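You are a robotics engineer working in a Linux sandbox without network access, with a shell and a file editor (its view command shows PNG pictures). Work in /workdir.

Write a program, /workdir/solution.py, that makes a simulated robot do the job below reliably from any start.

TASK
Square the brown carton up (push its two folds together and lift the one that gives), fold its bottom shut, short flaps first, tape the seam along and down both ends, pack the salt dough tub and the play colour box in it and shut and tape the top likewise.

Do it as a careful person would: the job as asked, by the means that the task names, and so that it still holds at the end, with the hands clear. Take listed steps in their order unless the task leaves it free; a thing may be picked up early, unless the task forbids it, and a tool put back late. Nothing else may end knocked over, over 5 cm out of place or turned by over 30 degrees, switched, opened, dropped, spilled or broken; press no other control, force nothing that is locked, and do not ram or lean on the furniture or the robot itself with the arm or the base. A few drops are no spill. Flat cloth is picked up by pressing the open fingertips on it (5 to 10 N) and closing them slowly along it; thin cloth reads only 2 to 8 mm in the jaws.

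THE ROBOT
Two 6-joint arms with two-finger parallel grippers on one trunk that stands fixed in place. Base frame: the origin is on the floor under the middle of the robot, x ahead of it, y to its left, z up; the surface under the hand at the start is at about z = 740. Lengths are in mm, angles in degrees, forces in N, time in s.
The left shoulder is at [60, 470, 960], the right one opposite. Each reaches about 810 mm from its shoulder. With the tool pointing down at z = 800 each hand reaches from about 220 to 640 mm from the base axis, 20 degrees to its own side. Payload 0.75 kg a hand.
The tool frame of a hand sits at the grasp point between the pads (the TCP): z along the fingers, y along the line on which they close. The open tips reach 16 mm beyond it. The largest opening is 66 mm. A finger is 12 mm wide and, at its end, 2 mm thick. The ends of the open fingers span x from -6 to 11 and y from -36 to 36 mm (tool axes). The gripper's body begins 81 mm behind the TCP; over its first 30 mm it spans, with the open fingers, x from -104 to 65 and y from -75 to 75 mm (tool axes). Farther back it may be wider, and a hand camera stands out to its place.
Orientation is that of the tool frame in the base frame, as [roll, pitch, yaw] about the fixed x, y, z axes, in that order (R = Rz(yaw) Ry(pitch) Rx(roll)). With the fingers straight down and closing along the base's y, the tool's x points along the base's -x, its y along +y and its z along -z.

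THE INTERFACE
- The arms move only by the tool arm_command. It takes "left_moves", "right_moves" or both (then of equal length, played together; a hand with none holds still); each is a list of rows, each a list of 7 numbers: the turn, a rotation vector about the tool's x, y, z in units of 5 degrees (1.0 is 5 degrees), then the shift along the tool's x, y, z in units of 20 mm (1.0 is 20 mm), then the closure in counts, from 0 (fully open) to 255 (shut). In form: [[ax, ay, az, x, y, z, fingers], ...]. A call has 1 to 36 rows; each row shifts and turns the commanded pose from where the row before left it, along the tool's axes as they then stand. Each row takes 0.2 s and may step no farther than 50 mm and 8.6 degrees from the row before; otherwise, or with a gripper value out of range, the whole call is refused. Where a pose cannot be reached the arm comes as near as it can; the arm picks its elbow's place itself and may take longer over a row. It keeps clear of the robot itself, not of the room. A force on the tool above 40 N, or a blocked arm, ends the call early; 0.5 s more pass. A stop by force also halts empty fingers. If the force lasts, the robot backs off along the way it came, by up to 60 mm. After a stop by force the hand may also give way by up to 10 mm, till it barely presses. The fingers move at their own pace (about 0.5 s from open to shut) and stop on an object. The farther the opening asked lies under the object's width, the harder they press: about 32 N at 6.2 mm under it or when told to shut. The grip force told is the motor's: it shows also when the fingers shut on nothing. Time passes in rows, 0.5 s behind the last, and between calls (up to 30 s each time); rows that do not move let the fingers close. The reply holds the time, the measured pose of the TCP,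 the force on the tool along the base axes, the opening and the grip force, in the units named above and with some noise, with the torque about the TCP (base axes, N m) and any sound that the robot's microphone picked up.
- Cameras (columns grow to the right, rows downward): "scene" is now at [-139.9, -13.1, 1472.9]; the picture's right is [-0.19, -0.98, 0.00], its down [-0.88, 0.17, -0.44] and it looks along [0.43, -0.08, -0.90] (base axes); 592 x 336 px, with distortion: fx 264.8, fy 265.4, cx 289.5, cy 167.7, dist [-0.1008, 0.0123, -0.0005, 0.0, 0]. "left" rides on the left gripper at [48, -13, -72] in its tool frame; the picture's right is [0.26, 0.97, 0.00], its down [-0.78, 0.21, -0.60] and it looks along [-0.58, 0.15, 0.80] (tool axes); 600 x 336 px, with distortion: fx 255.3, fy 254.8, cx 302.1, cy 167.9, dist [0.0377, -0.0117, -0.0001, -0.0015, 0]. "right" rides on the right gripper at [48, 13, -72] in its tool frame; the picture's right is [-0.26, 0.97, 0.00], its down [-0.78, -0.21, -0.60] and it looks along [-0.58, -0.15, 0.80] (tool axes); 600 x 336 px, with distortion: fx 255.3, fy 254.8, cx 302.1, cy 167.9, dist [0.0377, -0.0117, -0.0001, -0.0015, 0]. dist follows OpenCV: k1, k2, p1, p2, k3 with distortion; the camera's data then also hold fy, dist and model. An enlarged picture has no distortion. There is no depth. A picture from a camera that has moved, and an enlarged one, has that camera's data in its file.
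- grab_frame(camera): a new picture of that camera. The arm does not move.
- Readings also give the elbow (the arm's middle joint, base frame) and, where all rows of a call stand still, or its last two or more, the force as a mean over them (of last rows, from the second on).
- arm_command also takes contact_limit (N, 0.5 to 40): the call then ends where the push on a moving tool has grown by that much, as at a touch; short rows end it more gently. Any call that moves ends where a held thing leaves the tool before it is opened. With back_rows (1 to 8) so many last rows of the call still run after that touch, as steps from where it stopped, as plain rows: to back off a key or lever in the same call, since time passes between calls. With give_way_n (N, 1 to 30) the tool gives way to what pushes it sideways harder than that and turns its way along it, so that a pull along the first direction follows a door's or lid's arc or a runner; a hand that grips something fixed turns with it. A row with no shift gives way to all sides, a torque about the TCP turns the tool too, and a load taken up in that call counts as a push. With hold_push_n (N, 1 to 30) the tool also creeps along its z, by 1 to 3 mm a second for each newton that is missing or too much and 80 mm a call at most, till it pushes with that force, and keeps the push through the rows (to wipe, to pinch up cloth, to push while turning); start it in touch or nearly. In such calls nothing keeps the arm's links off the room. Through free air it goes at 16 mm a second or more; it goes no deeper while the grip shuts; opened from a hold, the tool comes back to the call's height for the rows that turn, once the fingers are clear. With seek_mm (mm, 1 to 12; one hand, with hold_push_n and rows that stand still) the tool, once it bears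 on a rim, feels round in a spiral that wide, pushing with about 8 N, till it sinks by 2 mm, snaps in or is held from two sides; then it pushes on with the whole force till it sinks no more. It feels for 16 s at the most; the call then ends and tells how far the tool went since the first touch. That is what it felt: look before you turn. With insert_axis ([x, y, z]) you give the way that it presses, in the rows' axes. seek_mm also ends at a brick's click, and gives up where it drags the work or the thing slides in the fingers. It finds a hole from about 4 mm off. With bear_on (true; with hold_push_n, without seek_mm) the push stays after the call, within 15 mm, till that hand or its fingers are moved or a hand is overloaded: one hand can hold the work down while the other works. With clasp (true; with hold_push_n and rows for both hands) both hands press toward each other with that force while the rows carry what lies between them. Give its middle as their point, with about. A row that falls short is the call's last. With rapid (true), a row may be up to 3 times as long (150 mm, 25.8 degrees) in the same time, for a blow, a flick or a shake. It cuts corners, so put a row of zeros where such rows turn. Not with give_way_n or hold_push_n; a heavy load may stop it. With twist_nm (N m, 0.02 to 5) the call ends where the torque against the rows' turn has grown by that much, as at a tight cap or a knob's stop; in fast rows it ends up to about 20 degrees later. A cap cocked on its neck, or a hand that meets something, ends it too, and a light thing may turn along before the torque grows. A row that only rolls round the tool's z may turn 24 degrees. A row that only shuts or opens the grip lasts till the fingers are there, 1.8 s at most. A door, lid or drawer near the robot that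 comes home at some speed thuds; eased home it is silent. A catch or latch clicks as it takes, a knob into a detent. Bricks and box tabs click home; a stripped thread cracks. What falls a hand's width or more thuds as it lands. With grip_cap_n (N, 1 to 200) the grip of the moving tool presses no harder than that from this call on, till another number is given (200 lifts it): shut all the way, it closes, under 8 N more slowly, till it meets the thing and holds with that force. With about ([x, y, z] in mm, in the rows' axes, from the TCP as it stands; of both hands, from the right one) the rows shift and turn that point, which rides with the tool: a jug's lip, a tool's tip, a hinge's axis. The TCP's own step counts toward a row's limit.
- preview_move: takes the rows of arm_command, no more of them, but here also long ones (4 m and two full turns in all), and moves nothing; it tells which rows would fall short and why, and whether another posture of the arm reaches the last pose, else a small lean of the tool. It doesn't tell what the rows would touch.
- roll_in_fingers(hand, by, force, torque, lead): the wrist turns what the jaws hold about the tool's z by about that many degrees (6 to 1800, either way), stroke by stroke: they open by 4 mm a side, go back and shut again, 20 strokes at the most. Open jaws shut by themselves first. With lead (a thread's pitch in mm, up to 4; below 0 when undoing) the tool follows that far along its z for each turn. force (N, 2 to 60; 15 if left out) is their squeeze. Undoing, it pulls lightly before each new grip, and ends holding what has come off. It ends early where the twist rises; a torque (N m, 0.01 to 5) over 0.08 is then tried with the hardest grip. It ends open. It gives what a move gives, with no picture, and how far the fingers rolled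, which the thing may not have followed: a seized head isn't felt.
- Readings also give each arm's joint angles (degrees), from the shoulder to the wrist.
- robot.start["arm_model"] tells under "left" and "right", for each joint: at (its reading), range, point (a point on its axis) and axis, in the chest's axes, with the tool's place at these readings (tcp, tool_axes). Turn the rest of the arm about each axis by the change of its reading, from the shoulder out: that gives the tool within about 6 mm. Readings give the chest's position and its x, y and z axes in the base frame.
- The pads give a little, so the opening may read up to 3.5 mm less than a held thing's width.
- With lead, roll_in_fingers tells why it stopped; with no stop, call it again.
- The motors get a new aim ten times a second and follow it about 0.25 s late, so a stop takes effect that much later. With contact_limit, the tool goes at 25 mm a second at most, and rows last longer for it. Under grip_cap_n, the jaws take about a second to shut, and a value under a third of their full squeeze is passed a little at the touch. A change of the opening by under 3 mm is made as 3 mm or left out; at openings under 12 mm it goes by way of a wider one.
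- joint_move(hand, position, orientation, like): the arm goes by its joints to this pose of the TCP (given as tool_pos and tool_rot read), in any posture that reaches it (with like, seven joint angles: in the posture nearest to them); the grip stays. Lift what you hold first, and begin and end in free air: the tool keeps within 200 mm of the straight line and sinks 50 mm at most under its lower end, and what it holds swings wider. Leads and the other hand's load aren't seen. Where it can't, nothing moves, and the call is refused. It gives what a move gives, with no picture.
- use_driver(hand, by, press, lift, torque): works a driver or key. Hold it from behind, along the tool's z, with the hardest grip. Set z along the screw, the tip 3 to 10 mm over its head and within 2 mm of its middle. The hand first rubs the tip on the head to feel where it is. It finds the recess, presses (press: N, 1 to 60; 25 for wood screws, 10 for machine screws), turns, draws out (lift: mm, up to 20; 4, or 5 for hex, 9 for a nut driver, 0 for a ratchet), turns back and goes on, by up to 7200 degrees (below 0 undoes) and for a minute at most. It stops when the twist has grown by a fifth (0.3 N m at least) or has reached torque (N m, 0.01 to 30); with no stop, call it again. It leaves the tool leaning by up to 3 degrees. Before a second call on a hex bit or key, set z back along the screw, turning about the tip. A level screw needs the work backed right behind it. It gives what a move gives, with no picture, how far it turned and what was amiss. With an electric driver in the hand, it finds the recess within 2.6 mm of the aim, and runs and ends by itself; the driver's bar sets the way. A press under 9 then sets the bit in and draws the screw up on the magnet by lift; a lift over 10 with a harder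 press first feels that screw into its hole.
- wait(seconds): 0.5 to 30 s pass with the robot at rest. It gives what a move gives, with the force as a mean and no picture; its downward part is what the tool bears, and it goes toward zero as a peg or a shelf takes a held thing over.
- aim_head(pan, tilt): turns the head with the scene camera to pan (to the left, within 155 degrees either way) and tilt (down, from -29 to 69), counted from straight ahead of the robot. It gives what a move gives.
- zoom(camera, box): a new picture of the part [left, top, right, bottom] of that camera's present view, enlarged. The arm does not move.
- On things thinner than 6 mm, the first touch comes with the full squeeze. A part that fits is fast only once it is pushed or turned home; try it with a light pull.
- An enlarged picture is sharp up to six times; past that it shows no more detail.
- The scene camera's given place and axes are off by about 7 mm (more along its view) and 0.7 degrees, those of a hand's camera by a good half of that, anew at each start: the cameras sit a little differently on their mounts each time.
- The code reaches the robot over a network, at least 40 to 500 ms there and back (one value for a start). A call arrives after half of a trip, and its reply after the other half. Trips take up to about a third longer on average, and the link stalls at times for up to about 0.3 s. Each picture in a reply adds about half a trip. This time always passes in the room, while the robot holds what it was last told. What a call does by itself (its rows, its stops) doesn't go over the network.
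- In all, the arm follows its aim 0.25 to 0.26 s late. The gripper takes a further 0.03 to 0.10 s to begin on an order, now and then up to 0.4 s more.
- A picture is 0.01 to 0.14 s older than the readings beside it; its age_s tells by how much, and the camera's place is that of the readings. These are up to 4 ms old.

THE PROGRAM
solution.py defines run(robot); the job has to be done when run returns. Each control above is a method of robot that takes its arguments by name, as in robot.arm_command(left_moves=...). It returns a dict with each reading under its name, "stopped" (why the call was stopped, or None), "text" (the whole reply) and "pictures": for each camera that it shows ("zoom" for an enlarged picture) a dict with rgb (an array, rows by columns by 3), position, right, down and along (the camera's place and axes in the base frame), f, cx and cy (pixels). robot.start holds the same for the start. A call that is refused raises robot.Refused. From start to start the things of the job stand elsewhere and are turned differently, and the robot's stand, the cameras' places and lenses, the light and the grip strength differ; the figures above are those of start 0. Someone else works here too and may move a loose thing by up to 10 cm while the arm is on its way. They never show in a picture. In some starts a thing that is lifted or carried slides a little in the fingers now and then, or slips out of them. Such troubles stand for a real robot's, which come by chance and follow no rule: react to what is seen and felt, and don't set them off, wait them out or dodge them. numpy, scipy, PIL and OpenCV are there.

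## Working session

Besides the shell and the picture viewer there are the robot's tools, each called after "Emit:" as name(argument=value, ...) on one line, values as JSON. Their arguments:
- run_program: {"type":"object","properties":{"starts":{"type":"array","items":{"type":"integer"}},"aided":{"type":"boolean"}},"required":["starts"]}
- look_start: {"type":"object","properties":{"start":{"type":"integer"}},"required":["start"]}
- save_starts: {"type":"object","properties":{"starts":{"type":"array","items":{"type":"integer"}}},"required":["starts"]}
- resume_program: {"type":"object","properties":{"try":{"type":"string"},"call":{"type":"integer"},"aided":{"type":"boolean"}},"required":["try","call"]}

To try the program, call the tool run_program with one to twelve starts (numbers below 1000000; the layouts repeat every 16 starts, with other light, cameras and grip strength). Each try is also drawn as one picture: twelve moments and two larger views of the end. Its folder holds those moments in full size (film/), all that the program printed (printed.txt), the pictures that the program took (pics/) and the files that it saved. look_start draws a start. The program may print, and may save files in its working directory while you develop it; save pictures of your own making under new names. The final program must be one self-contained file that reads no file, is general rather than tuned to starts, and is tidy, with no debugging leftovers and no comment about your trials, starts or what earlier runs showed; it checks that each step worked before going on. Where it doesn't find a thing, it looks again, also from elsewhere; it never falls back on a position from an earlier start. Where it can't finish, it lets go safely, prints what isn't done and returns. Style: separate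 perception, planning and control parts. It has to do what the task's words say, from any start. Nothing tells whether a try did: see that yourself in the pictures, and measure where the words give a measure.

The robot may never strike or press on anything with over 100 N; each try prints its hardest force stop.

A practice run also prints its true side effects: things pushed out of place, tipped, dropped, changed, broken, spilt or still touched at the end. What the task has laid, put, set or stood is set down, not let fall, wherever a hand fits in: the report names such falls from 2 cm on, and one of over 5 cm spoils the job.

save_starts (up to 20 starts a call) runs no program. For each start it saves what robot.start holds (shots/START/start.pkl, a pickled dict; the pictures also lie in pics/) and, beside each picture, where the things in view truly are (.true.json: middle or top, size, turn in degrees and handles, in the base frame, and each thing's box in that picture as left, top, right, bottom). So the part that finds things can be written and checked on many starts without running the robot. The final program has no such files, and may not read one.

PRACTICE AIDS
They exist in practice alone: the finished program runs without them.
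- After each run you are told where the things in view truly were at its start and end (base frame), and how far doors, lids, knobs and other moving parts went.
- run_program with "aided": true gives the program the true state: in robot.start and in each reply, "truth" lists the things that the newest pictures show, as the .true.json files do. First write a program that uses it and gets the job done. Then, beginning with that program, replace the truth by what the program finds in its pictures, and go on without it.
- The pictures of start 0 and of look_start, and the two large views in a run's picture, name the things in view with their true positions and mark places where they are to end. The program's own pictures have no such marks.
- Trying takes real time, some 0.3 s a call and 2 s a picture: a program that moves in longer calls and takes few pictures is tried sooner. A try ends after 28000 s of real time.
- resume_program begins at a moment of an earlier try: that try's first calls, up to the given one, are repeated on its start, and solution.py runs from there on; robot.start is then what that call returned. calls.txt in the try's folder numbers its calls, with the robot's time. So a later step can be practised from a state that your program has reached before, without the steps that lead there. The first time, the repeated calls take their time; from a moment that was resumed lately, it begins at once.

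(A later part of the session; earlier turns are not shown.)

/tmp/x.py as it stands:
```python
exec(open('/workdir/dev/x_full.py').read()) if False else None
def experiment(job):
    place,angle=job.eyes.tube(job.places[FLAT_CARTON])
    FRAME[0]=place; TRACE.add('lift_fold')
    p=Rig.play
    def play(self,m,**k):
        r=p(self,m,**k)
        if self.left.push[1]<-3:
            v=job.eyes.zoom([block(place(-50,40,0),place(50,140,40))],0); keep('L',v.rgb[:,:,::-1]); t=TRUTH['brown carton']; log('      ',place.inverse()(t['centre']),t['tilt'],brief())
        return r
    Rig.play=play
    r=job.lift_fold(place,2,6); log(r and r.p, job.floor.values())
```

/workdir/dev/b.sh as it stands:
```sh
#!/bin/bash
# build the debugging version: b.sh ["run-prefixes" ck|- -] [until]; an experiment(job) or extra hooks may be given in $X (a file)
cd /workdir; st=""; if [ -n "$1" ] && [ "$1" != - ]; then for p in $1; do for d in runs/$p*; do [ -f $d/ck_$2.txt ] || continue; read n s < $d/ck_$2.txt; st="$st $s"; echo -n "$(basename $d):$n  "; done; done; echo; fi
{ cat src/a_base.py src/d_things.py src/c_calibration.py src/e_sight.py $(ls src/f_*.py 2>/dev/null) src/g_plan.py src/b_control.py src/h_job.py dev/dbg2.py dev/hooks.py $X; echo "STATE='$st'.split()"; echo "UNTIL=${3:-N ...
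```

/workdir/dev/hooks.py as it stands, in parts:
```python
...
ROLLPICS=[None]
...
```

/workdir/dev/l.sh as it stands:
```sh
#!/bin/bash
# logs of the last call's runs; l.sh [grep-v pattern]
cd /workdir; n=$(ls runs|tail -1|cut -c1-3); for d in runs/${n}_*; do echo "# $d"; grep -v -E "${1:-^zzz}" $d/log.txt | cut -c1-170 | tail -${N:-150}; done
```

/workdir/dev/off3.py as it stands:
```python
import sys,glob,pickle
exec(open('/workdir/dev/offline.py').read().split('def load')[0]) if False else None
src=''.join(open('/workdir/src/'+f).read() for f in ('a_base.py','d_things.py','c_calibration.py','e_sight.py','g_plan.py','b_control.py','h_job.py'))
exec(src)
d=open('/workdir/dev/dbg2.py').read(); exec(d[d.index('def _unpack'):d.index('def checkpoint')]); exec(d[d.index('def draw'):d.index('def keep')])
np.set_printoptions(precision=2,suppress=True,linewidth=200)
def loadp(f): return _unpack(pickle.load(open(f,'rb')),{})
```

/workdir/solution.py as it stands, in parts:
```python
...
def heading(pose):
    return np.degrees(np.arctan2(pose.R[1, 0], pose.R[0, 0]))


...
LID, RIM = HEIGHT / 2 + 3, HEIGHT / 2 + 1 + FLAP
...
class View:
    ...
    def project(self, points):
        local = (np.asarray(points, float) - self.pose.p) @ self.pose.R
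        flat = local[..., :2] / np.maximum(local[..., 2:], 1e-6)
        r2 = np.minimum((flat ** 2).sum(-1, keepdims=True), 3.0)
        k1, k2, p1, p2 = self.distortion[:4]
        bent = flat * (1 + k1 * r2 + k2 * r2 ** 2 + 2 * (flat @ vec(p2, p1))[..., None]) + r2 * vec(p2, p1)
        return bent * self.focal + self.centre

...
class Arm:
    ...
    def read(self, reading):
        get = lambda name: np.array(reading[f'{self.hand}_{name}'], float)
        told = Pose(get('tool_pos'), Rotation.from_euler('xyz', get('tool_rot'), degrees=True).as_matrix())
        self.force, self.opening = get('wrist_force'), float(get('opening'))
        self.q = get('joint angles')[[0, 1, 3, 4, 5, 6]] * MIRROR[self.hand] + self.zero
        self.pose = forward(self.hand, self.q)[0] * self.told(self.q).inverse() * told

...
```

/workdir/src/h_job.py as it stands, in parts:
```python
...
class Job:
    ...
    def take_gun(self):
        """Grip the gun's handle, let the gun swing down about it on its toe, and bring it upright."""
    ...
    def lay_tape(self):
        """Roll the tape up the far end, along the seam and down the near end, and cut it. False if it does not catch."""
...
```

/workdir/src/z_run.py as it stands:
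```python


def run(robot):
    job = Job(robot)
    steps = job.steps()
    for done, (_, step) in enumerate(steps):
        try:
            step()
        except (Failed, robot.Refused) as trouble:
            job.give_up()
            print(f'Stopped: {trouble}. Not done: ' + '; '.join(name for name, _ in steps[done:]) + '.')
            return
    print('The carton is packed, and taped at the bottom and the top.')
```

Emit:
run_program(starts=[0,1,2,3], aided=true)

```text
start 0: the program ran to its end; ended at 1087 s after 588 calls; force stops 0; side effects: none; picture: runs/118_start0/film.png
truly, at the start (base frame, mm): brown carton middle [472.0, -96.0, 742.0], turned -92.0 degrees; salt dough tub middle [300.0, 72.0, 771.0], turned 142.0 degrees; brown carton inside top [430.0, -95.0, 813.0], turned -92.0 degrees; play colour box middle [466.0, 128.0, 765.0], turned -179.0 degrees; brown carton back bottom flap middle [384.0, -233.0, 751.0], turned to 0.0 degrees (shut 90.0, open 0.0); brown carton front bottom flap middle [388.0, -93.0, 742.0], turned to 0.0 degrees (shut 90.0, open 0.0); brown carton left bottom flap middle [393.0, -63.0, 748.0], turned to 0.0 degrees (shut 90.0, open 0.0); brown carton back wall middle [468.0, -236.0, 751.0], turned to 178.0 degrees (shut 90.0, open 0.0); brown carton left wall middle [473.0, -66.0, 748.0], turned to 2.0 degrees (shut 90.0, open 0.0); noodle die middle [328.0, 350.0, 747.0], turned 90.0 degrees; pin cap middle [423.0, 350.0, 749.0], turned 90.0 degrees; brown carton back top flap middle [551.0, -238.0, 751.0], turned to 0.0 degrees (shut 90.0, open 0.0); brown carton left top flap middle [552.0, -68.0, 748.0], turned to 0.0 degrees (shut 90.0, open 0.0); brown carton front top flap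 middle [555.0, -98.0, 742.0], turned to 0.0 degrees (shut 90.0, open 0.0); press piston middle [528.0, 345.0, 777.0], turned 90.0 degrees; red tape gun middle [436.0, -430.0, 769.0], turned 5.0 degrees
truly, at the end (base frame, mm): brown carton middle [403.0, -58.0, 790.0], turned -46.0 degrees; play colour box middle [364.0, -105.0, 770.0], turned -137.0 degrees; noodle die middle [328.0, 350.0, 747.0], turned 90.0 degrees; red tape gun middle [439.0, -416.0, 769.0], turned 14.0 degrees; pin cap middle [423.0, 350.0, 749.0], turned 90.0 degrees; star die middle [338.0, 440.0, 747.0], turned 90.0 degrees; lever knob middle [433.0, 440.0, 757.0], turned 90.0 degrees; brown carton right top flap middle [398.0, -158.0, 834.0], turned to 90.3 degrees (shut 90.0, open 0.0); press piston middle [528.0, 345.0, 777.0], turned 90.0 degrees; brown carton back top flap middle [329.0, -136.0, 838.0], turned to 90.1 degrees (shut 90.0, open 0.0); brown carton right wall middle [424.0, -183.0, 790.0], turned to 88.0 degrees (shut 90.0, open 0.0); press barrel middle [538.0, 435.0, 775.0], turned 90.0 degrees; brown carton back wall middle [303.0, -161.0, 790.0], turned to 92.0 degrees (shut 90.0, open 0.0); brown carton front top flap middle [378.0, -82.0, 838.0], turned to 90.4 degrees (shut 90.0, open 0.0); press stand middle [486.0, 565.0, 837.0], turned -90.0 degrees; brown carton left top flap middle [308.0, -61.0, 834.0], turned to 90.0 degrees (shut 90.0, open 0.0)
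truly, parts that move: brown carton back bottom flap turns from 90 (shut) to 0 (open) degrees: 0 at the start, -11.2 to 90.4 on the way, 90 at the end; brown carton front bottom flap turns from 90 (shut) to 0 (open) degrees: 0 at the start, 0 to 90.4 on the way, 90 at the end; brown carton left bottom flap turns from 90 (shut) to 0 (open) degrees: 0 at the start, 0 to 98.5 on the way, 89.7 at the end; brown carton back wall turns from 90 (shut) to 0 (open) degrees: 178 at the start, 45 to 178 on the way, 92 at the end; brown carton left wall turns from 90 (shut) to 0 (open) degrees: 2 at the start, 2 to 135 on the way, 88 at the end; brown carton back top flap turns from 90 (shut) to 0 (open) degrees: 0 at the start, -2 to 90.3 on the way, 90.1 at the end; brown carton left top flap turns from 90 (shut) to 0 (open) degrees: 0 at the start, 0 to 94.3 on the way, 90 at the end; brown carton front top flap turns from 90 (shut) to 0 (open) degrees: 0 at the start, -1.2 to 90.4 on the way, 90.4 at the end

start 1: the program ran to its end; ended at 1030 s after 592 calls; force stops 0; side effects: none; picture: runs/118_start1/film.png
truly, at the start (base frame, mm): brown carton middle [351.0, -128.0, 742.0], turned -100.0 degrees; salt dough tub middle [336.0, 49.0, 771.0], turned 167.0 degrees; brown carton inside top [309.0, -121.0, 813.0], turned -100.0 degrees; play colour box middle [486.0, 142.0, 765.0], turned 160.0 degrees; brown carton left wall middle [356.0, -99.0, 748.0], turned to 2.0 degrees (shut 90.0, open 0.0); brown carton left bottom flap middle [277.0, -85.0, 748.0], turned to 0.0 degrees (shut 90.0, open 0.0); brown carton front bottom flap middle [268.0, -114.0, 742.0], turned to 0.0 degrees (shut 90.0, open 0.0); brown carton back wall middle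 [326.0, -266.0, 751.0], turned to 178.0 degrees (shut 90.0, open 0.0); brown carton back bottom flap middle [244.0, -251.0, 751.0], turned to 0.0 degrees (shut 90.0, open 0.0); brown carton left top flap middle [435.0, -113.0, 748.0], turned to 0.0 degrees (shut 90.0, open 0.0); brown carton front top flap middle [433.0, -143.0, 742.0], turned to 0.0 degrees (shut 90.0, open 0.0); brown carton back top flap middle [409.0, -281.0, 751.0], turned to 0.0 degrees (shut 90.0, open 0.0); pin cap middle [373.0, 300.0, 749.0], turned 90.0 degrees; noodle die middle [278.0, 300.0, 747.0], turned 90.0 degrees; carton leaflet middle [599.0, -149.0, 873.0], turned -92.0 degrees; press piston middle [478.0, 295.0, 777.0], turned 90.0 degrees
truly, at the end (base frame, mm): brown carton middle [378.0, -54.0, 790.0], turned -45.0 degrees; salt dough tub middle [296.0, -51.0, 779.0], turned -48.0 degrees; play colour box middle [346.0, -97.0, 770.0], turned 42.0 degrees; lever knob middle [383.0, 390.0, 757.0], turned 90.0 degrees; pin cap middle [373.0, 300.0, 749.0], turned 90.0 degrees; star die middle [288.0, 390.0, 747.0], turned 90.0 degrees; noodle die middle [278.0, 300.0, 747.0], turned 90.0 degrees; red tape gun middle [426.0, -465.0, 769.0], turned 12.0 degrees; press barrel middle [488.0, 385.0, 775.0], turned 90.0 degrees; press piston middle [478.0, 295.0, 777.0], turned 90.0 degrees; brown carton right top flap middle [375.0, -154.0, 834.0], turned to 90.4 degrees (shut 90.0, open 0.0); press stand middle [436.0, 515.0, 837.0], turned -90.0 degrees; brown carton back top flap middle [306.0, -134.0, 838.0], turned to 90.2 degrees (shut 90.0, open 0.0); brown carton right wall middle [401.0, -179.0, 790.0], turned to 87.6 degrees (shut 90.0, open 0.0); brown carton back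 wall middle [280.0, -160.0, 790.0], turned to 92.4 degrees (shut 90.0, open 0.0); brown carton front top flap middle [353.0, -79.0, 838.0], turned to 90.4 degrees (shut 90.0, open 0.0)
truly, parts that move: brown carton left wall turns from 90 (shut) to 0 (open) degrees: 2 at the start, 2 to 135 on the way, 87.6 at the end; brown carton left bottom flap turns from 90 (shut) to 0 (open) degrees: 0 at the start, 0 to 100.9 on the way, 89.7 at the end; brown carton front bottom flap turns from 90 (shut) to 0 (open) degrees: 0 at the start, 0 to 90.4 on the way, 90 at the end; brown carton back wall turns from 90 (shut) to 0 (open) degrees: 178 at the start, 45 to 178 on the way, 92.4 at the end; brown carton back bottom flap turns from 90 (shut) to 0 (open) degrees: 0 at the start, -10.5 to 90.4 on the way, 90 at the end; brown carton left top flap turns from 90 (shut) to 0 (open) degrees: 0 at the start, 0 to 96.2 on the way, 90 at the end; brown carton front top flap turns from 90 (shut) to 0 (open) degrees: 0 at the start, -1.2 to 90.4 on the way, 90.4 at the end; brown carton back top flap turns from 90 (shut) to 0 (open) degrees: 0 at the start, -1.5 to 90.3 on the way, 90.2 at the end

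start 2: the program ran to its end; ended at 1854 s after 1081 calls; force stops 0; side effects: none; picture: runs/118_start2/film.png
truly, at the start (base frame, mm): salt dough tub middle [374.0, 152.0, 771.0], turned -129.0 degrees; brown carton inside top [416.0, -64.0, 813.0], turned -106.0 degrees; play colour box middle [578.0, 174.0, 765.0], turned 20.0 degrees; catch dish middle [378.0, 740.0, 751.0], turned 90.0 degrees; pivot pin middle [493.0, 745.0, 780.0], turned 90.0 degrees; brown carton back bottom flap middle [336.0, -187.0, 751.0], turned to 0.0 degrees (shut 90.0, open 0.0); brown carton back wall middle [417.0, -210.0, 751.0], turned to 178.0 degrees (shut 90.0, open 0.0); brown carton front bottom flap middle [376.0, -53.0, 742.0], turned to 0.0 degrees (shut 90.0, open 0.0); pin block middle [493.0, 745.0, 762.0], turned -90.0 degrees; brown carton left bottom flap middle [388.0, -25.0, 748.0], turned to 0.0 degrees (shut 90.0, open 0.0); brown carton left wall middle [465.0, -47.0, 748.0], turned to 2.0 degrees (shut 90.0, open 0.0); press lever middle [506.0, 825.0, 756.0], turned -86.0 degrees; brown carton back top flap middle [497.0, -234.0, 751.0], turned to 0.0 degrees (shut 90.0, open 0.0); press stand middle [536.0, 615.0, 837.0], turned -90.0 degrees; star die middle [388.0, 490.0, 747.0], turned 90.0 degrees; brown carton front top flap middle [537.0, -99.0, 742.0], turned to 0.0 degrees (shut 90.0, open 0.0)
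truly, at the end (base frame, mm): brown carton middle [420.0, -67.0, 790.0], turned -47.0 degrees; play colour box middle [392.0, -112.0, 770.0], turned -134.0 degrees; noodle die middle [378.0, 400.0, 747.0], turned 90.0 degrees; pin cap middle [473.0, 400.0, 749.0], turned 90.0 degrees; star die middle [388.0, 490.0, 747.0], turned 90.0 degrees; brown carton right top flap middle [414.0, -168.0, 834.0], turned to 90.5 degrees (shut 90.0, open 0.0); brown carton back top flap middle [345.0, -145.0, 838.0], turned to 90.2 degrees (shut 90.0, open 0.0); brown carton back wall middle [319.0, -170.0, 790.0], turned to 92.4 degrees (shut 90.0, open 0.0); brown carton right wall middle [439.0, -193.0, 790.0], turned to 87.6 degrees (shut 90.0, open 0.0); lever knob middle [483.0, 490.0, 757.0], turned 90.0 degrees; red tape gun middle [539.0, -352.0, 769.0], turned 3.0 degrees; press piston middle [578.0, 395.0, 777.0], turned 90.0 degrees; brown carton front top flap middle [394.0, -92.0, 838.0], turned to 90.4 degrees (shut 90.0, open 0.0); press barrel middle [588.0, 485.0, 775.0], turned 90.0 degrees; brown carton left top flap middle [325.0, -69.0, 834.0], turned to 90.0 degrees (shut 90.0, open 0.0); brown carton front bottom flap middle [394.0, -92.0, 742.0], turned to 90.0 degrees (shut 90.0, open 0.0)
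truly, parts that move: brown carton back bottom flap turns from 90 (shut) to 0 (open) degrees: 0 at the start, -10.6 to 90.4 on the way, 90 at the end; brown carton back wall turns from 90 (shut) to 0 (open) degrees: 178 at the start, 45 to 178 on the way, 92.4 at the end; brown carton front bottom flap turns from 90 (shut) to 0 (open) degrees: 0 at the start, 0 to 90.4 on the way, 90 at the end; brown carton left bottom flap turns from 90 (shut) to 0 (open) degrees: 0 at the start, 0 to 98.3 on the way, 89.7 at the end; brown carton left wall turns from 90 (shut) to 0 (open) degrees: 2 at the start, 2 to 135 on the way, 87.6 at the end; brown carton back top flap turns from 90 (shut) to 0 (open) degrees: 0 at the start, -1 to 90.4 on the way, 90.2 at the end; brown carton front top flap turns from 90 (shut) to 0 (open) degrees: 0 at the start, -0.3 to 90.4 on the way, 90.4 at the end; brown carton left top flap turns from 90 (shut) to 0 (open) degrees: 0 at the start, 0 to 91.3 on the way, 90 at the end

start 3: the program ran to its end; ended at 523 s after 326 calls; force stops 2, the hardest at 40 N; side effects: parcel back bottom is still touched; picture: runs/118_start3/film.png
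truly, at the start (base frame, mm): salt dough tub middle [433.0, 96.0, 771.0], turned 100.0 degrees; brown carton inside top [425.0, -122.0, 813.0], turned -77.0 degrees; play colour box middle [479.0, 200.0, 765.0], turned 19.0 degrees; pivot pin middle [443.0, 695.0, 780.0], turned 90.0 degrees; pin block middle [443.0, 695.0, 762.0], turned -90.0 degrees; catch dish middle [328.0, 690.0, 751.0], turned 90.0 degrees; brown carton left bottom flap middle [381.0, -102.0, 748.0], turned to 0.0 degrees (shut 90.0, open 0.0); brown carton front bottom flap middle [384.0, -132.0, 742.0], turned to 0.0 degrees (shut 90.0, open 0.0); press lever middle [456.0, 775.0, 756.0], turned -86.0 degrees; brown carton back bottom flap middle [416.0, -268.0, 751.0], turned to 0.0 degrees (shut 90.0, open 0.0); press stand middle [485.0, 565.0, 837.0], turned -90.0 degrees; brown carton left wall middle [459.0, -83.0, 748.0], turned to 2.0 degrees (shut 90.0, open 0.0); brown carton back wall middle [498.0, -249.0, 751.0], turned to 178.0 degrees (shut 90.0, open 0.0); brown carton left top flap middle [537.0, -65.0, 748.0], turned to 0.0 degrees (shut 90.0, open 0.0); brown carton front top flap middle [547.0, -94.0, 742.0], turned to 0.0 degrees (shut 90.0, open 0.0); star die middle [338.0, 440.0, 747.0], turned 90.0 degrees
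truly, at the end (base frame, mm): brown carton middle [430.0, -219.0, 859.0], turned 40.0 degrees; salt dough tub middle [350.0, 244.0, 771.0], turned 121.0 degrees; brown carton inside top [384.0, -163.0, 900.0], turned 40.0 degrees; play colour box middle [464.0, 230.0, 765.0], turned -44.0 degrees; brown carton back bottom flap middle [368.0, -107.0, 937.0], turned to 28.7 degrees (shut 90.0, open 0.0); brown carton back wall middle [358.0, -95.0, 857.0], turned to 100.1 degrees (shut 90.0, open 0.0); brown carton left bottom flap middle [311.0, -224.0, 938.0], turned to -8.6 degrees (shut 90.0, open 0.0); brown carton right bottom flap middle [473.0, -90.0, 938.0], turned to -2.3 degrees (shut 90.0, open 0.0); brown carton right wall middle [472.0, -91.0, 858.0], turned to 79.9 degrees (shut 90.0, open 0.0); brown carton front bottom flap middle [422.0, -209.0, 940.0], turned to 19.4 degrees (shut 90.0, open 0.0); brown carton back top flap middle [364.0, -101.0, 775.0], turned to 12.8 degrees (shut 90.0, open 0.0); brown carton left wall middle [316.0, -222.0, 858.0], turned to 79.9 degrees (shut 90.0, open 0.0); brown carton left top flap middle [313.0, -224.0, 778.0], turned to -5.4 degrees (shut 90.0, open 0.0); brown carton front top flap middle [428.0, -216.0, 775.0], turned to 7.7 degrees (shut 90.0, open 0.0); red tape gun middle [458.0, -443.0, 769.0], turned -3.0 degrees; carton leaflet middle [771.0, -88.0, 873.0], turned -93.0 degrees
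truly, parts that move: brown carton left bottom flap turns from 90 (shut) to 0 (open) degrees: 0 at the start, -66.9 to 8.8 on the way, -8.6 at the end; brown carton front bottom flap turns from 90 (shut) to 0 (open) degrees: 0 at the start, -3.5 to 42.2 on the way, 19.4 at the end; brown carton back bottom flap turns from 90 (shut) to 0 (open) degrees: 0 at the start, -10.1 to 35.1 on the way, 28.7 at the end; brown carton left wall turns from 90 (shut) to 0 (open) degrees: 2 at the start, 2 to 135 on the way, 79.9 at the end; brown carton back wall turns from 90 (shut) to 0 (open) degrees: 178 at the start, 45 to 178 on the way, 100.1 at the end; brown carton left top flap turns from 90 (shut) to 0 (open) degrees: 0 at the start, -16.8 to 0 on the way, -5.4 at the end; brown carton front top flap turns from 90 (shut) to 0 (open) degrees: 0 at the start, -1 to 20.7 on the way, 7.7 at the end; brown carton back top flap turns from 90 (shut) to 0 (open) degrees: 0 at the start, -4.7 to 18.3 on the way, 12.8 at the end
```

```bash
cd /workdir; dev/l.sh 'heard: rip|heard: snap|see .* err|held tip|G true|^   T  |held z'
```

```text
# runs/118_start0
== ck 1 call 43 t=82
stations [400.  -56.8] [ 350. -115.] [345.  30.] edge 228.0
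== ck 2 call 58 t=94
== ck 3 call 94 t=155
== ck 4 call 111 t=184
   112 fit tube [406.2 -59.1   0.2  -5.3] ('true', array([411., -57.,   0.]))
   136 lift_fold 2 6 -> up
   153 fit tube [406.1 -56.    1.2  92.1] ('true', array([410., -54.,   2.]))
== ck 5 call 154 t=260
   166 fit carton [ 350.  -113.6  137.1    6.5] ('true', array([ 354.8, -111.4,  859. ,  136. ]))
== ck 6 call 167 t=292
   T short [ 350 -114  859  135]  t90
== ck 7 call 217 t=374
   ! 230 take_gun:1726 right hand out of reach, approached as far as the arm can: row 12 (row 12: joint 6 at its end (1 is at the shoulder); short by 11.
   283 fit carton [ 343.7 -108.4  139.9    4.6] ('true', array([ 351. , -106.7,  859. ,  138. ]))
   284 taped True
   T taped [ 351 -107  859  138]  t90
== ck 8 call 286 t=530
   287 fit carton [ 343.9 -107.9  139.4    5. ] ('true', array([ 351. , -106.7,  859. ,  138. ]))
   310 fit carton [361.3 -96.9  91.5   1.9] ('true', array([369.7, -94.5, 859. ,  92. ]))
   338 fit carton [357.7 -97.2  90.5   0.5] ('true', array([365.3, -94.3, 790. ,  91. ]))
   339 taped False
   T taped [365 -94 790  91]  t90
   340 fit carton [357.  -95.7  90.1  -0.4] ('true', array([365.3, -94.3, 790. ,  91. ]))
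== ck 9 call 341 t=624
   342 fit carton [356.8 -95.6  90.3  -0.2] ('true', array([365.3, -94.3, 790. ,  91. ]))
   364 fit carton [356.7  32.2  86.7  -3. ] ('true', array([365.3,  35.5, 790. ,  88. ]))
   372 fit carton [357.3  31.7  87.3  -2.3] ('true', array([365.3,  35.5, 790. ,  88. ]))
   386 fit carton [357.4  32.   86.7  -3.1] ('true', array([365.3,  35.5, 790. ,  88. ]))
   387 inside True (array([ 42.2, -20.2, -11. ]), 0)
== ck 10 call 388 t=706
   389 fit carton [357.9  31.6  87.1  -2.2] ('true', array([365.3,  35.5, 790. ,  88. ]))
   398 fit carton [357.4  32.1  86.8  -2.7] ('true', array([365.3,  35.5, 790. ,  88. ]))
   414 fit carton [357.   32.8  86.6  -3.8] ('true', array([365.3,  35.5, 790. ,  88. ]))
   415 inside True (array([-10.2, -10.1, -20. ]), 5)
== ck 11 call 416 t=754
   417 fit carton [357.1  33.2  86.5  -3.7] ('true', array([365.3,  35.5, 790. ,  88. ]))
   446 fit carton [372.6 -87.4 133.4   1.2] ('true', array([379.7, -86. , 790. , 132. ]))
   473 fit carton [ 348.2 -110.8  135.3    0.8] ('true', array([ 356.4, -110.8,  790. ,  134. ]))
== ck 12 call 474 t=854
   T short [ 354 -107  790  133]  t90
== ck 13 call 519 t=931
   585 fit carton [ 343.5 -109.   134.9   -0.1] ('true', array([ 351.4, -107.8,  790. ,  134. ]))
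   586 taped True
   T taped [ 351 -108  790  134]  t90
== ck 14 call 588 t=1087
DONE 1087.2
# runs/118_start1
== ck 1 call 43 t=76
stations [365. -80.] [ 328. -115.] [323.  30.] edge 216.0
== ck 2 call 58 t=86
== ck 3 call 93 t=140
== ck 4 call 109 t=166
   110 fit tube [366.5 -79.2   1.3  -7.7] ('true', array([374., -78.,   1.]))
   134 lift_fold 2 6 -> up
   151 fit tube [367.4 -78.    1.3  92.7] ('true', array([374., -74.,   2.]))
== ck 5 call 152 t=239
   165 fit carton [ 320.8 -109.1  136.2    5.5] ('true', array([ 325.7, -107.3,  859. ,  135. ]))
== ck 6 call 166 t=269
   T short [ 321 -108  859  133]  t90
== ck 7 call 215 t=345
   REACH right roll:1772 4
   281 fit carton [ 313.7 -101.9  138.     5.3] ('true', array([ 320.8, -100.4,  859. ,  136. ]))
   282 taped True
   T taped [ 321 -100  859  136]  t90
== ck 8 call 284 t=492
   285 fit carton [ 313.5 -102.   137.9    5.7] ('true', array([ 320.8, -100.4,  859. ,  136. ]))
   306 fit carton [ 314.5 -129.6   91.8    4.5] ('true', array([ 323.7, -126.5,  859. ,   92. ]))
   334 fit carton [ 304.3 -128.4   89.8    0.5] ('true', array([ 314.3, -126.3,  790. ,   91. ]))
   335 taped False
   T taped [ 314 -126  790   91]  t90
   336 fit carton [ 304.1 -127.6   91.3    0.5] ('true', array([ 314.3, -126.3,  790. ,   91. ]))
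== ck 9 call 337 t=578
   338 fit carton [ 304.7 -127.9   90.4   -0. ] ('true', array([ 314.3, -126.3,  790. ,   91. ]))
   370 fit carton [337.1  30.9  88.7  -1.6] ('true', array([346.3,  34.5, 790. ,  88. ]))
   379 fit carton [335.9  31.   87.2  -3.3] ('true', array([346.3,  34.5, 790. ,  88. ]))
   392 fit carton [336.9  31.2  87.7  -2.1] ('true', array([346.3,  34.5, 790. ,  88. ]))
   393 inside True (array([ 59.1, -15.7, -11. ]), 0)
== ck 10 call 394 t=668
   395 fit carton [336.5  30.8  86.4  -4. ] ('true', array([346.3,  34.5, 790. ,  88. ]))
   405 fit carton [336.   30.9  87.1  -3.3] ('true', array([346.3,  34.5, 790. ,  88. ]))
   417 fit carton [334.1  29.9  86.1  -3.9] ('true', array([345.3,  34.8, 790. ,  87. ]))
   418 inside True (array([-10.8, -18.2, -20. ]), 4)
== ck 11 call 419 t=718
   420 fit carton [335.5  29.8  86.2  -3.8] ('true', array([345.3,  34.8, 790. ,  87. ]))
   450 fit carton [346.  -89.  133.4   0.8] ('true', array([353.8, -86.1, 790. , 131. ]))
   476 fit carton [ 324.1 -109.   134.7    1.1] ('true', array([ 333.5, -106.9,  790. ,  133. ]))
== ck 12 call 477 t=810
   T short [ 331 -105  790  133] ltf=86 t90
== ck 13 call 525 t=884
   589 fit carton [ 318.  -106.6  136.1    0.1] ('true', array([ 327.3, -104.7,  790. ,  135. ]))
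   590 taped True
   T taped [ 327 -105  790  135]  t90
== ck 14 call 592 t=1030
DONE 1029.8
# runs/118_start2
== ck 1 call 43 t=69
stations [400.  15.] [ 376. -115.] [371.  30.] edge 288.0
== ck 2 call 58 t=77
   64 BACK OFF ('check_hold:1404', ('the salt dough tub is not in the hand',))
   T back [456 -76 -16] bw=178 t0
== ck 3 call 108 t=154
== ck 4 call 125 t=180
   126 fit tube [409.3  10.5  -0.8  -3.4] ('true', array([406.,   7.,  -2.]))
   151 lift_fold 2 6 -> NO
   156 fit tube [405.8  13.7  -3.6  -7.6] ('true', array([404.,  10.,  -2.]))
   180 lift_fold 2 5 -> up
   197 fit tube [415.7  18.4   0.2  91.9] ('true', array([412.,  14.,   0.]))
== ck 5 call 198 t=285
   209 fit carton [ 375.4 -110.9  135.1    4. ] ('true', array([ 370.6, -114.2,  859. ,  134. ]))
== ck 6 call 210 t=313
   T short [ 367 -115  859  133]  t90
== ck 7 call 258 t=382
   ! 272 take_gun:1726 right hand out of reach, approached as far as the arm can: row 17 (row 17: joint 6 at its end (1 is at the shoulder); short by 4.0
   326 fit carton [ 375.4 -100.9  139.4    4.5] ('true', array([ 371. , -103.7,  859. ,  138. ]))
   327 taped True
   T taped [ 371 -104  859  138]  t90
== ck 8 call 329 t=523
   330 fit carton [ 375.6 -100.6  139.9    3.7] ('true', array([ 371. , -103.7,  859. ,  138. ]))
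   356 fit carton [360.4 -15.7  91.9   2.4] ('true', array([359.7, -16.5, 859. ,  92. ]))
   382 fit carton [346.2 -15.1  91.7  -1.8] ('true', array([356.2, -15. , 790. ,  90. ]))
   383 taped False
   T taped [356 -15 790  90]  t90
   384 fit carton [351.2 -13.4  85.1  -7.9] ('true', array([356.2, -15. , 790. ,  90. ]))
== ck 9 call 385 t=605
   386 fit carton [352.7 -15.   94.4   0.1] ('true', array([356.2, -15. , 790. ,  90. ]))
   414 fit carton [321.5  32.8  87.7  -2.4] ('true', array([320.3,  30.8, 790. ,  87. ]))
   443 fit carton [403.8  32.9  85.4  -4.3] ('true', array([403.4,  31. , 790. ,  86. ]))
   453 fit carton [403.9  32.6  85.7  -3.9] ('true', array([403.4,  31. , 790. ,  86. ]))
   465 fit carton [404.3  32.5  85.4  -4.1] ('true', array([403.4,  31. , 790. ,  86. ]))
   466 inside True (array([ 52.3, -17. , -11. ]), 0)
== ck 10 call 467 t=722
   468 fit carton [403.2  33.2  85.1  -5. ] ('true', array([403.4,  31. , 790. ,  86. ]))
   497 fit carton [374.5  29.3  86.1  -4.3] ('true', array([374.3,  26.8, 790. ,  87. ]))
   506 fit carton [375.6  29.5  86.4  -4. ] ('true', array([374.3,  26.8, 790. ,  87. ]))
   522 fit carton [375.1  28.8  87.1  -3.2] ('true', array([374.3,  26.8, 790. ,  87. ]))
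   523 inside True (array([-16.6, -21.6, -19. ]), 5)
== ck 11 call 524 t=804
   525 fit carton [374.6  29.1  86.1  -4. ] ('true', array([374.3,  26.8, 790. ,  87. ]))
   554 fit carton [396.1 -88.7 133.7   0.7] ('true', array([392.8, -92.1, 790. , 131. ]))
   581 fit carton [ 374.1 -114.7  134.2   -1.9] ('true', array([ 369.7, -117. ,  790. ,  132. ]))
== ck 12 call 582 t=890
   T short [ 370 -117  790  132] ltf=86 t90
== ck 13 call 628 t=958
   699 fit carton [ 369.6 -111.3  132.7   -1.2] ('true', array([ 366.7, -113. ,  790. ,  132. ]))
   700 taped False
   T taped [ 367 -113  790  132]  t90
   701 fit carton [ 369.5 -110.6  132.9   -1.6] ('true', array([ 366.7, -113. ,  790. ,  132. ]))
   773 fit carton [ 369.3 -110.7  132.8   -1.5] ('true', array([ 366.7, -113. ,  790. ,  132. ]))
   774 taped False
   T taped [ 367 -113  790  132]  t90
   775 fit carton [ 369.8 -110.7  133.    -1.1] ('true', array([ 366.7, -113. ,  790. ,  132. ]))
   850 fit carton [ 369.8 -111.3  133.4   -0.9] ('true', array([ 366.7, -114. ,  790. ,  132. ]))
   851 taped False
   T taped [ 367 -114  790  132]  t90
   852 fit carton [ 370.3 -111.8  133.2   -0.4] ('true', array([ 366.7, -114. ,  790. ,  132. ]))
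   927 fit carton [ 370.2 -112.5  133.6   -0.9] ('true', array([ 367.7, -115. ,  790. ,  132. ]))
   928 taped False
   T taped [ 368 -115  790  132]  t90
   929 fit carton [ 370.5 -113.3  133.8   -1.2] ('true', array([ 367.7, -115. ,  790. ,  132. ]))
   1005 fit carton [ 370.3 -113.1  133.8   -0.8] ('true', array([ 367.5, -114.9,  790. ,  133. ]))
   1006 taped False
   T taped [ 368 -115  790  133]  t90
   1007 fit carton [ 370.6 -113.3  134.2   -1.1] ('true', array([ 367.5, -114.9,  790. ,  133. ]))
   1079 fit carton [ 370.4 -113.6  134.8   -0.7] ('true', array([ 367.5, -115.9,  790. ,  133. ]))
   1080 taped False
   T taped [ 368 -116  790  133]  t90
CRASH Failed('the tape does not hold') [('<lambda>', 1944), ('tape', 1839), ('persist', 1288)]
   T crash [ 368 -116  790  133]  t90
# runs/118_start3
== ck 1 call 43 t=74
stations [400.  -70.1] [ 350. -115.] [345.  30.] edge 232.0
== ck 2 call 58 t=84
== ck 3 call 96 t=141
== ck 4 call 113 t=169
   114 fit tube [407.  -70.8   0.7  -8.3] ('true', array([409., -69.,   1.]))
   136 lift_fold 2 6 -> up
   153 fit tube [410.4 -77.    2.9  94.3] ('true', array([413., -71.,   3.]))
== ck 5 call 154 t=238
   167 fit carton [ 340.6 -111.3  137.4   11.9] ('true', array([ 344.8, -105.4,  859. ,  136. ]))
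== ck 6 call 168 t=268
   T short [ 322 -114  859  177] bw=116 lw=64 rw=64 t90
   215 BACK OFF None
   T back [ 316 -151  858   10] bw=104 fbf=20 ftf=8 lw=76 rw=76 t90
   220 fit carton [ 318.5 -146.6  183.9   10. ] ('true', array([ 315.5, -151.3,  858. ,   10. ]))
   REACH left fold_short_flaps:1616 14
   ! 221 fold_short_flaps:1616 right hand out of reach, approached as far as the arm can: row 15 (row 15: joint 5 at its end (1 is at the shoulder); short by 6.0
   REACH left fold_short_flaps:1617 9
   ! 222 fold_short_flaps:1617 right hand out of reach, approached as far as the arm can: row 1 (row 1: joint 5 at its end (1 is at the shoulder); short by 20.0 
   REACH right fold_short_flaps:1621 6
   ! 226 fold_short_flaps:1621 right hand out of reach, approached as far as the arm can: row 1 (row 1: joint 5 at its end (1 is at the shoulder); short by 7.0 m
   ! 227 fold_short_flaps:1621 right hand out of reach, approached as far as the arm can: row 2 (row 2: joint 5 at its end (1 is at the shoulder); short by 8.0 m
   T short [ 321 -147  858   10] fbf=19 ftf=8 t90
   ! 247 fold_long_flaps:1650 left hand out of reach, approached as far as the arm can: row 2 (row 2: the arm would meet the robot's body; short by 9.0 mm and 2
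   REACH left fold_long_flaps:1657 8
   REACH left fold_long_flaps:1661 13
   REACH left fold_long_flaps:1662 46
   REACH left fold_long_flaps:1665 46
   269 BACK OFF None
   T back [ 270 -176  868   44] btf=-3 bw=128 fbf=19 ftf=9 lbf=-67 ltf=-6 lw=52 rw=52 t95
   REACH left back_off:1307 48
   REACH left rest:1369 51
   REACH left rest:1370 31
   275 fit carton [ 295.9 -154.9 -148.5    9.4] ('true', array([ 291.9, -181. ,  858. ,   40. ]))
   REACH left fold_short_flaps:1616 149
   REACH left fold_short_flaps:1617 142
   REACH left fold_short_flaps:1618 135
   REACH left fold_short_flaps:1621 134
   REACH left fold_short_flaps:1625 121
   REACH left fold_short_flaps:1627 121
   ! 294 fold_short_flaps:1627 stopped in row 1 (left hand): the force on the tool passed its limit at 40 N (the readings are from after the stop); the commanded
   294 BACK OFF ('fold_short_flaps:1627', ('stopped in row 1 (left hand): the force on the tool passed its limit at 40 N (the 
   T back [ 336 -181  858   36] bbf=8 bw=120 fbf=19 ftf=12 lbf=-21 ltf=-5 lw=60 rw=60 t89
   REACH left back_off:1307 3
   REACH left rest:1369 7
   300 BACK OFF ('fold_short_flaps:1627', ('stopped in row 1 (left hand): the force on the tool passed its limit at 40 N (the 
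   T back [ 335 -178  858   35] bbf=5 bw=120 fbf=19 ftf=9 lbf=-21 ltf=-5 lw=60 rw=60 t90
   305 fit carton [ 356.6 -172.3   31.     9.7] ('true', array([ 334.8, -178.2,  858. ,   35. ]))
   REACH left fold_short_flaps:1616 203
   REACH left fold_short_flaps:1617 196
   REACH left fold_short_flaps:1618 189
   REACH left fold_short_flaps:1621 188
   REACH left fold_short_flaps:1625 172
   REACH left fold_short_flaps:1627 172
   ! 325 fold_short_flaps:1627 stopped in row 1 (left hand): the force on the tool passed its limit at 40 N (the readings are from after the stop); the commanded
CRASH Failed('the flaps do not shut') [('<lambda>', 1940), ('fold_flaps', 1692), ('persist', 1288)]
   T crash [ 384 -164  859   40] bbf=29 btf=13 bw=100 fbf=19 ftf=8 lbf=-9 ltf=-5 lw=80 rw=80 t91
```

```bash
cd /workdir; cat > dev/final.sh <<'E'
#!/bin/bash
cd /workdir; cat src/a_base.py src/d_things.py src/c_calibration.py src/e_sight.py $(ls src/f_*.py 2>/dev/null) src/g_plan.py src/b_control.py src/h_job.py src/z_run.py > solution.py; python3 -m pyflakes solution.py; python3 -m py_compile solution.py; wc -l solution.py
E
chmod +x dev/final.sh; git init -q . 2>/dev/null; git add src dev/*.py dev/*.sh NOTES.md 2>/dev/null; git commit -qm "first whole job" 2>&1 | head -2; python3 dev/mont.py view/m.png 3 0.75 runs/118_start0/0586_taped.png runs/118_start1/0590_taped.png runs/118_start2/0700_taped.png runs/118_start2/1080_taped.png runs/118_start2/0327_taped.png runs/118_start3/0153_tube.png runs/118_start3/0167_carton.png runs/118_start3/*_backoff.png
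```

```text
bash: line 393: git: command not found
```

View /workdir/view/m.png

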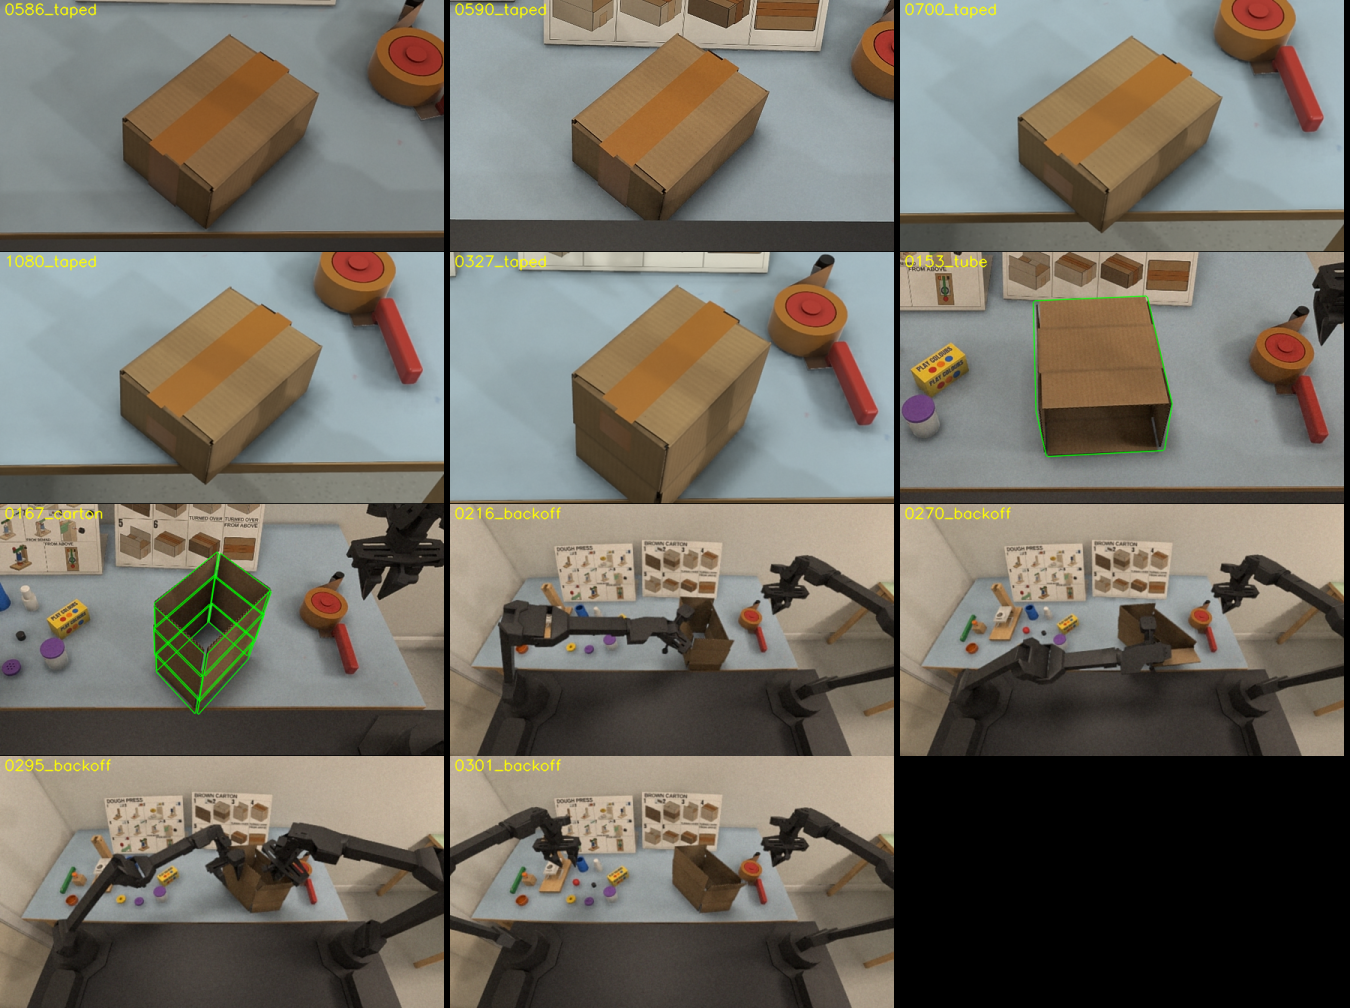

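View /workdir/runs/118_start0/film.png

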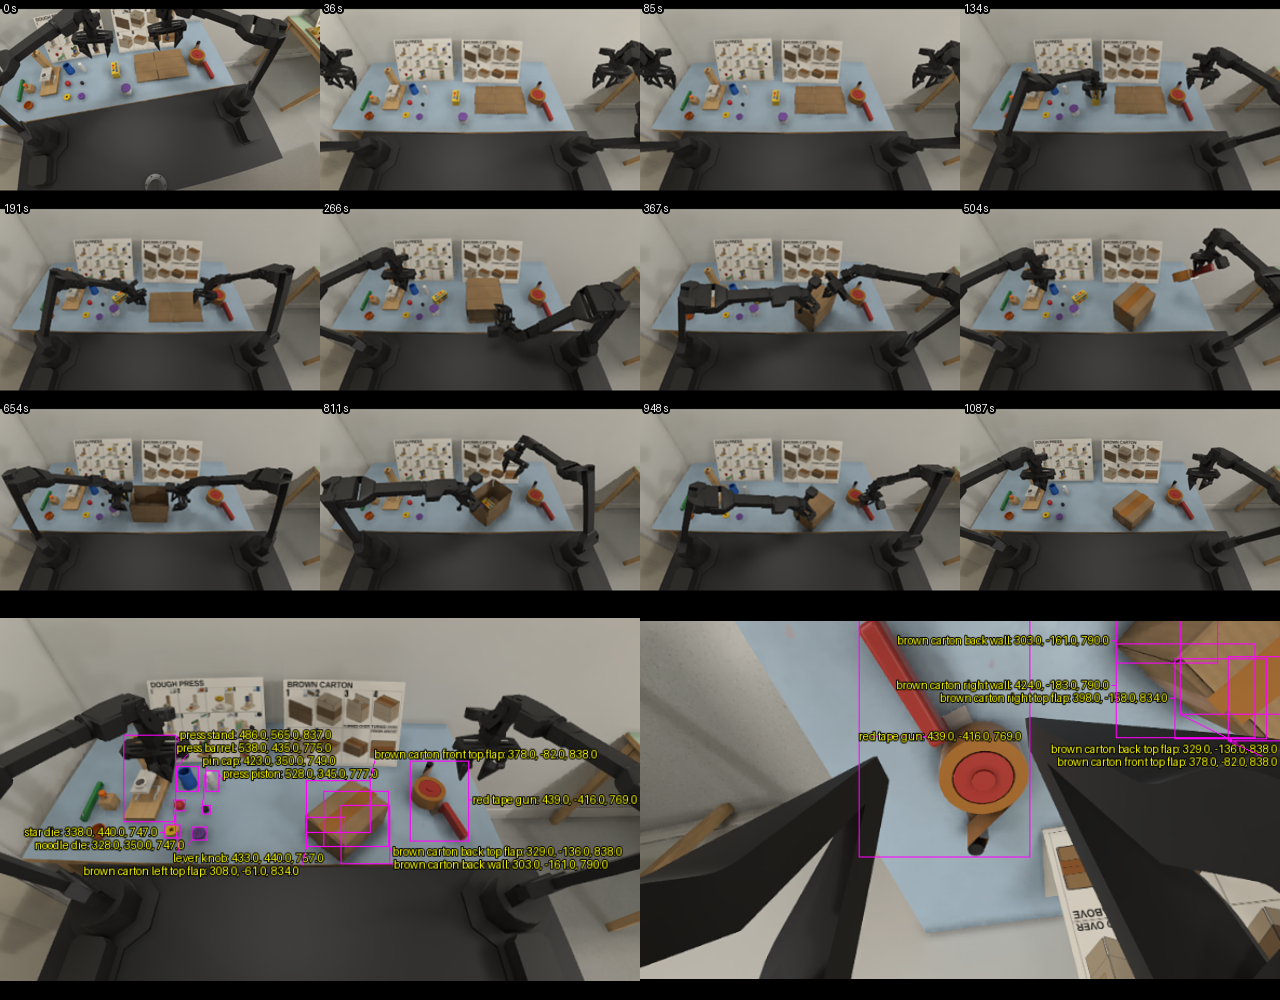

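```bash
cd /workdir && mkdir -p bak && cp -r src bak/src_118 && cat > dev/tails.py <<'E'
# rectified near end wall + top of each *_taped.pkl given
exec(open('/workdir/dev/off3.py').read())
import sys
out=[]
for f in sys.argv[1:]:
    v,t,a,T,r=loadp(f); c=a[0]
    if c.p[2]<800 and abs(heading(c)-90)<20: continue
    rows=[]
    for s in np.arange(-110,205,1/1.5):
        P=np.array([c(s,b,LID) if s<103.5 else c(103.5,b,LID-(s-103.5)) for b in np.arange(75,-75,-1/1.5)])
        rows.append(v.project(P))
    m=np.array(rows,np.float32); img=cv2.remap(v.rgb[:,:,::-1].copy(),m[...,0],m[...,1],cv2.INTER_LINEAR).astype(float)
    k=int(213.5*1.5); img[k:]*=1.9; img=np.clip((img-60)*1.5+40,0,255).astype(np.uint8)[:,::-1].copy()
    cv2.putText(img,f.split('start')[1][:-10]+' '+str(r),(2,14),0,.5,(0,255,255),1); out.append(img)
while len(out)>6 and len(out)%6: out.append(out[0]*0)
cv2.imwrite('/workdir/view/m.png',np.vstack([np.hstack(out[i:i+6]) for i in range(0,len(out),6)]))
E
python3 dev/tails.py runs/118_start[01]/*_taped.pkl runs/118_start2/0327_taped.pkl runs/118_start2/0700_taped.pkl; grep -E "heard|G true" runs/118_start2/log.txt | head -14; grep -n "def lay_tape" -A52 runs/118_start2/solution.py | grep -E "roll\(" | cut -c1-110
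```

```text
   G true tip[-47. -18. -10.] beta 46 play 1 twist 0 op 21.7 q [  8.  -3.  94.  -0.  88. -37.]
   ! 280 roll:1772 heard: rip
   ! 281 roll:1772 heard: rip
   ! 290 roll:1772 heard: rip
   ! 291 roll:1772 heard: rip
   ! 292 roll:1772 heard: rip
   ! 295 roll:1772 heard: rip
   ! 296 roll:1772 heard: rip
   ! 297 roll:1772 heard: rip, rip
   ! 298 roll:1772 heard: rip, rip
   ! 303 roll:1772 heard: rip
   ! 307 roll:1772 heard: snap, rip
   ! 311 roll:1772 heard: snap
   G true tip[-49. -18.  -9.] beta 55 play 1 twist -1 op 21.7 q [  9.  -3.  95.   0.  88. -36.]
1779-        roll(-190, 70, 0, step=15)
1782-            roll(-wall - 15, -5, lean, step=10)
1784-            roll(-wall, -5, lean, 6)
1785-            roll(-wall, -5, lean, force)
1786-            on_wall = roll(-wall, 30, -18, 11)[0]
1789-            roll(-wall - 15, 30, -18)
1791-            roll(-190, 70, 0, step=15)
1794-            if roll(-wall, height, -18, 11)[0] > on_wall + 4:
1796-        roll(-wall + 8, height + 10, -14, 7)
1798-            if roll(-96, height, -8, 2)[0] > -101:
1802-        roll(-94, top, -3, 3, 4)
1804-            top = settled(roll(along, top, 8, 3, 11))
1810-            top = settled(roll(along, top, lean, 3, 11))
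1816-        roll(102, top, 58, 2, 10)
1817-        roll(wall + 2, top, 60, 2)
1818-        roll(wall + 4, top - 22, 60)
1819-        roll(wall - 4, top - 24, 60, -4)
1821-            roll(wall - 10, height, 60, -7, 2)
1823-            roll(along, height, lean)
```

View /workdir/view/m.png

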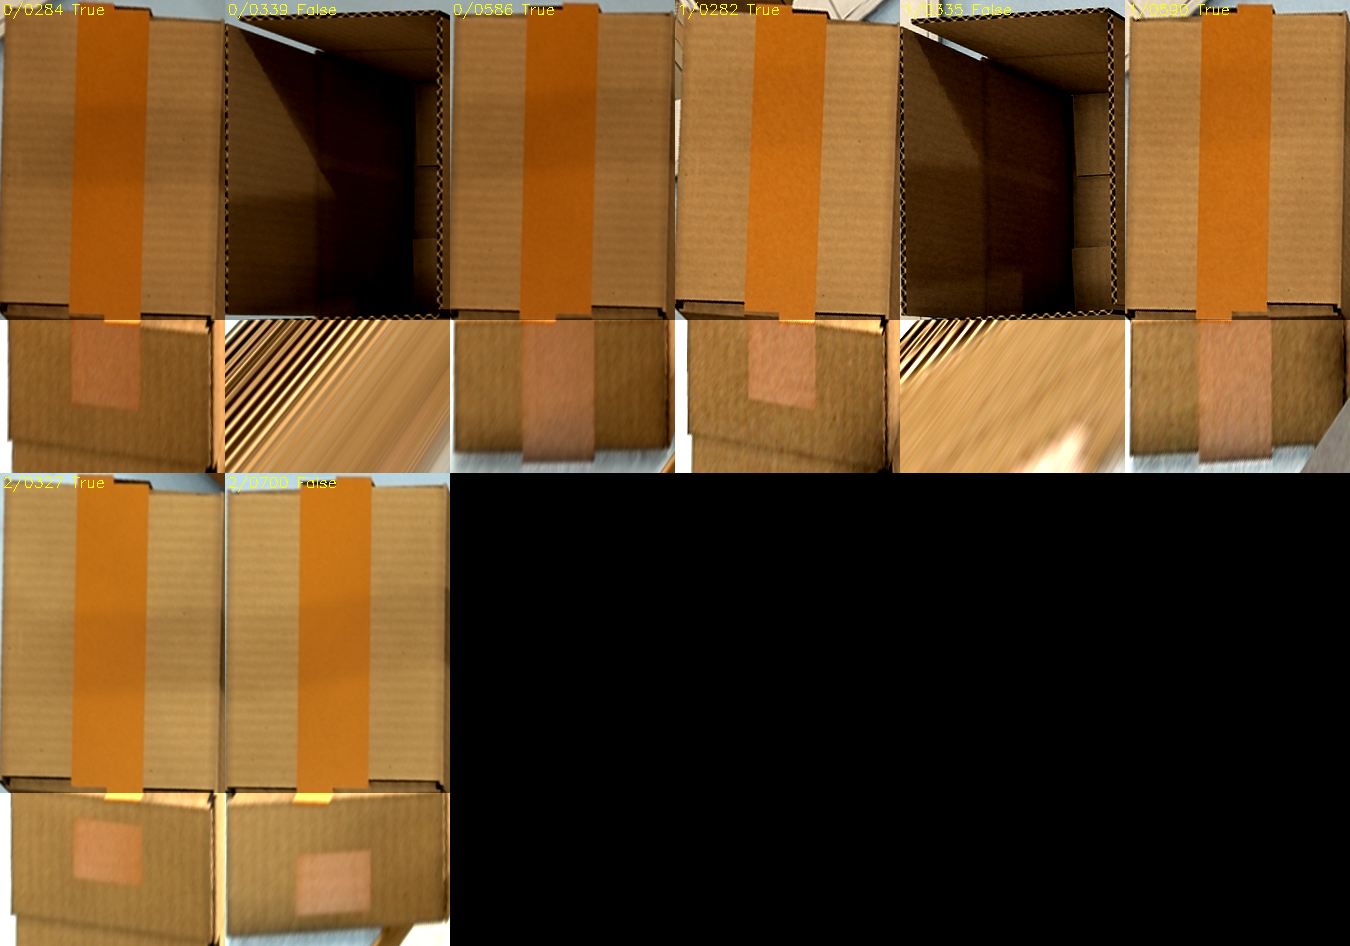

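```bash
cd /workdir; cat dev/x_full.py > /tmp/x.py; cat >> /tmp/x.py <<'E'
def experiment(job):
    ROLLPICS[0]=lambda a,z,l:1 if (a>=60 or a<-90) else 0
    job.take_gun(); job.lay_tape()
E
X=/tmp/x.py dev/b.sh 118 13
```

```text
118_start0:519  118_start1:525  118_start2:628  
```

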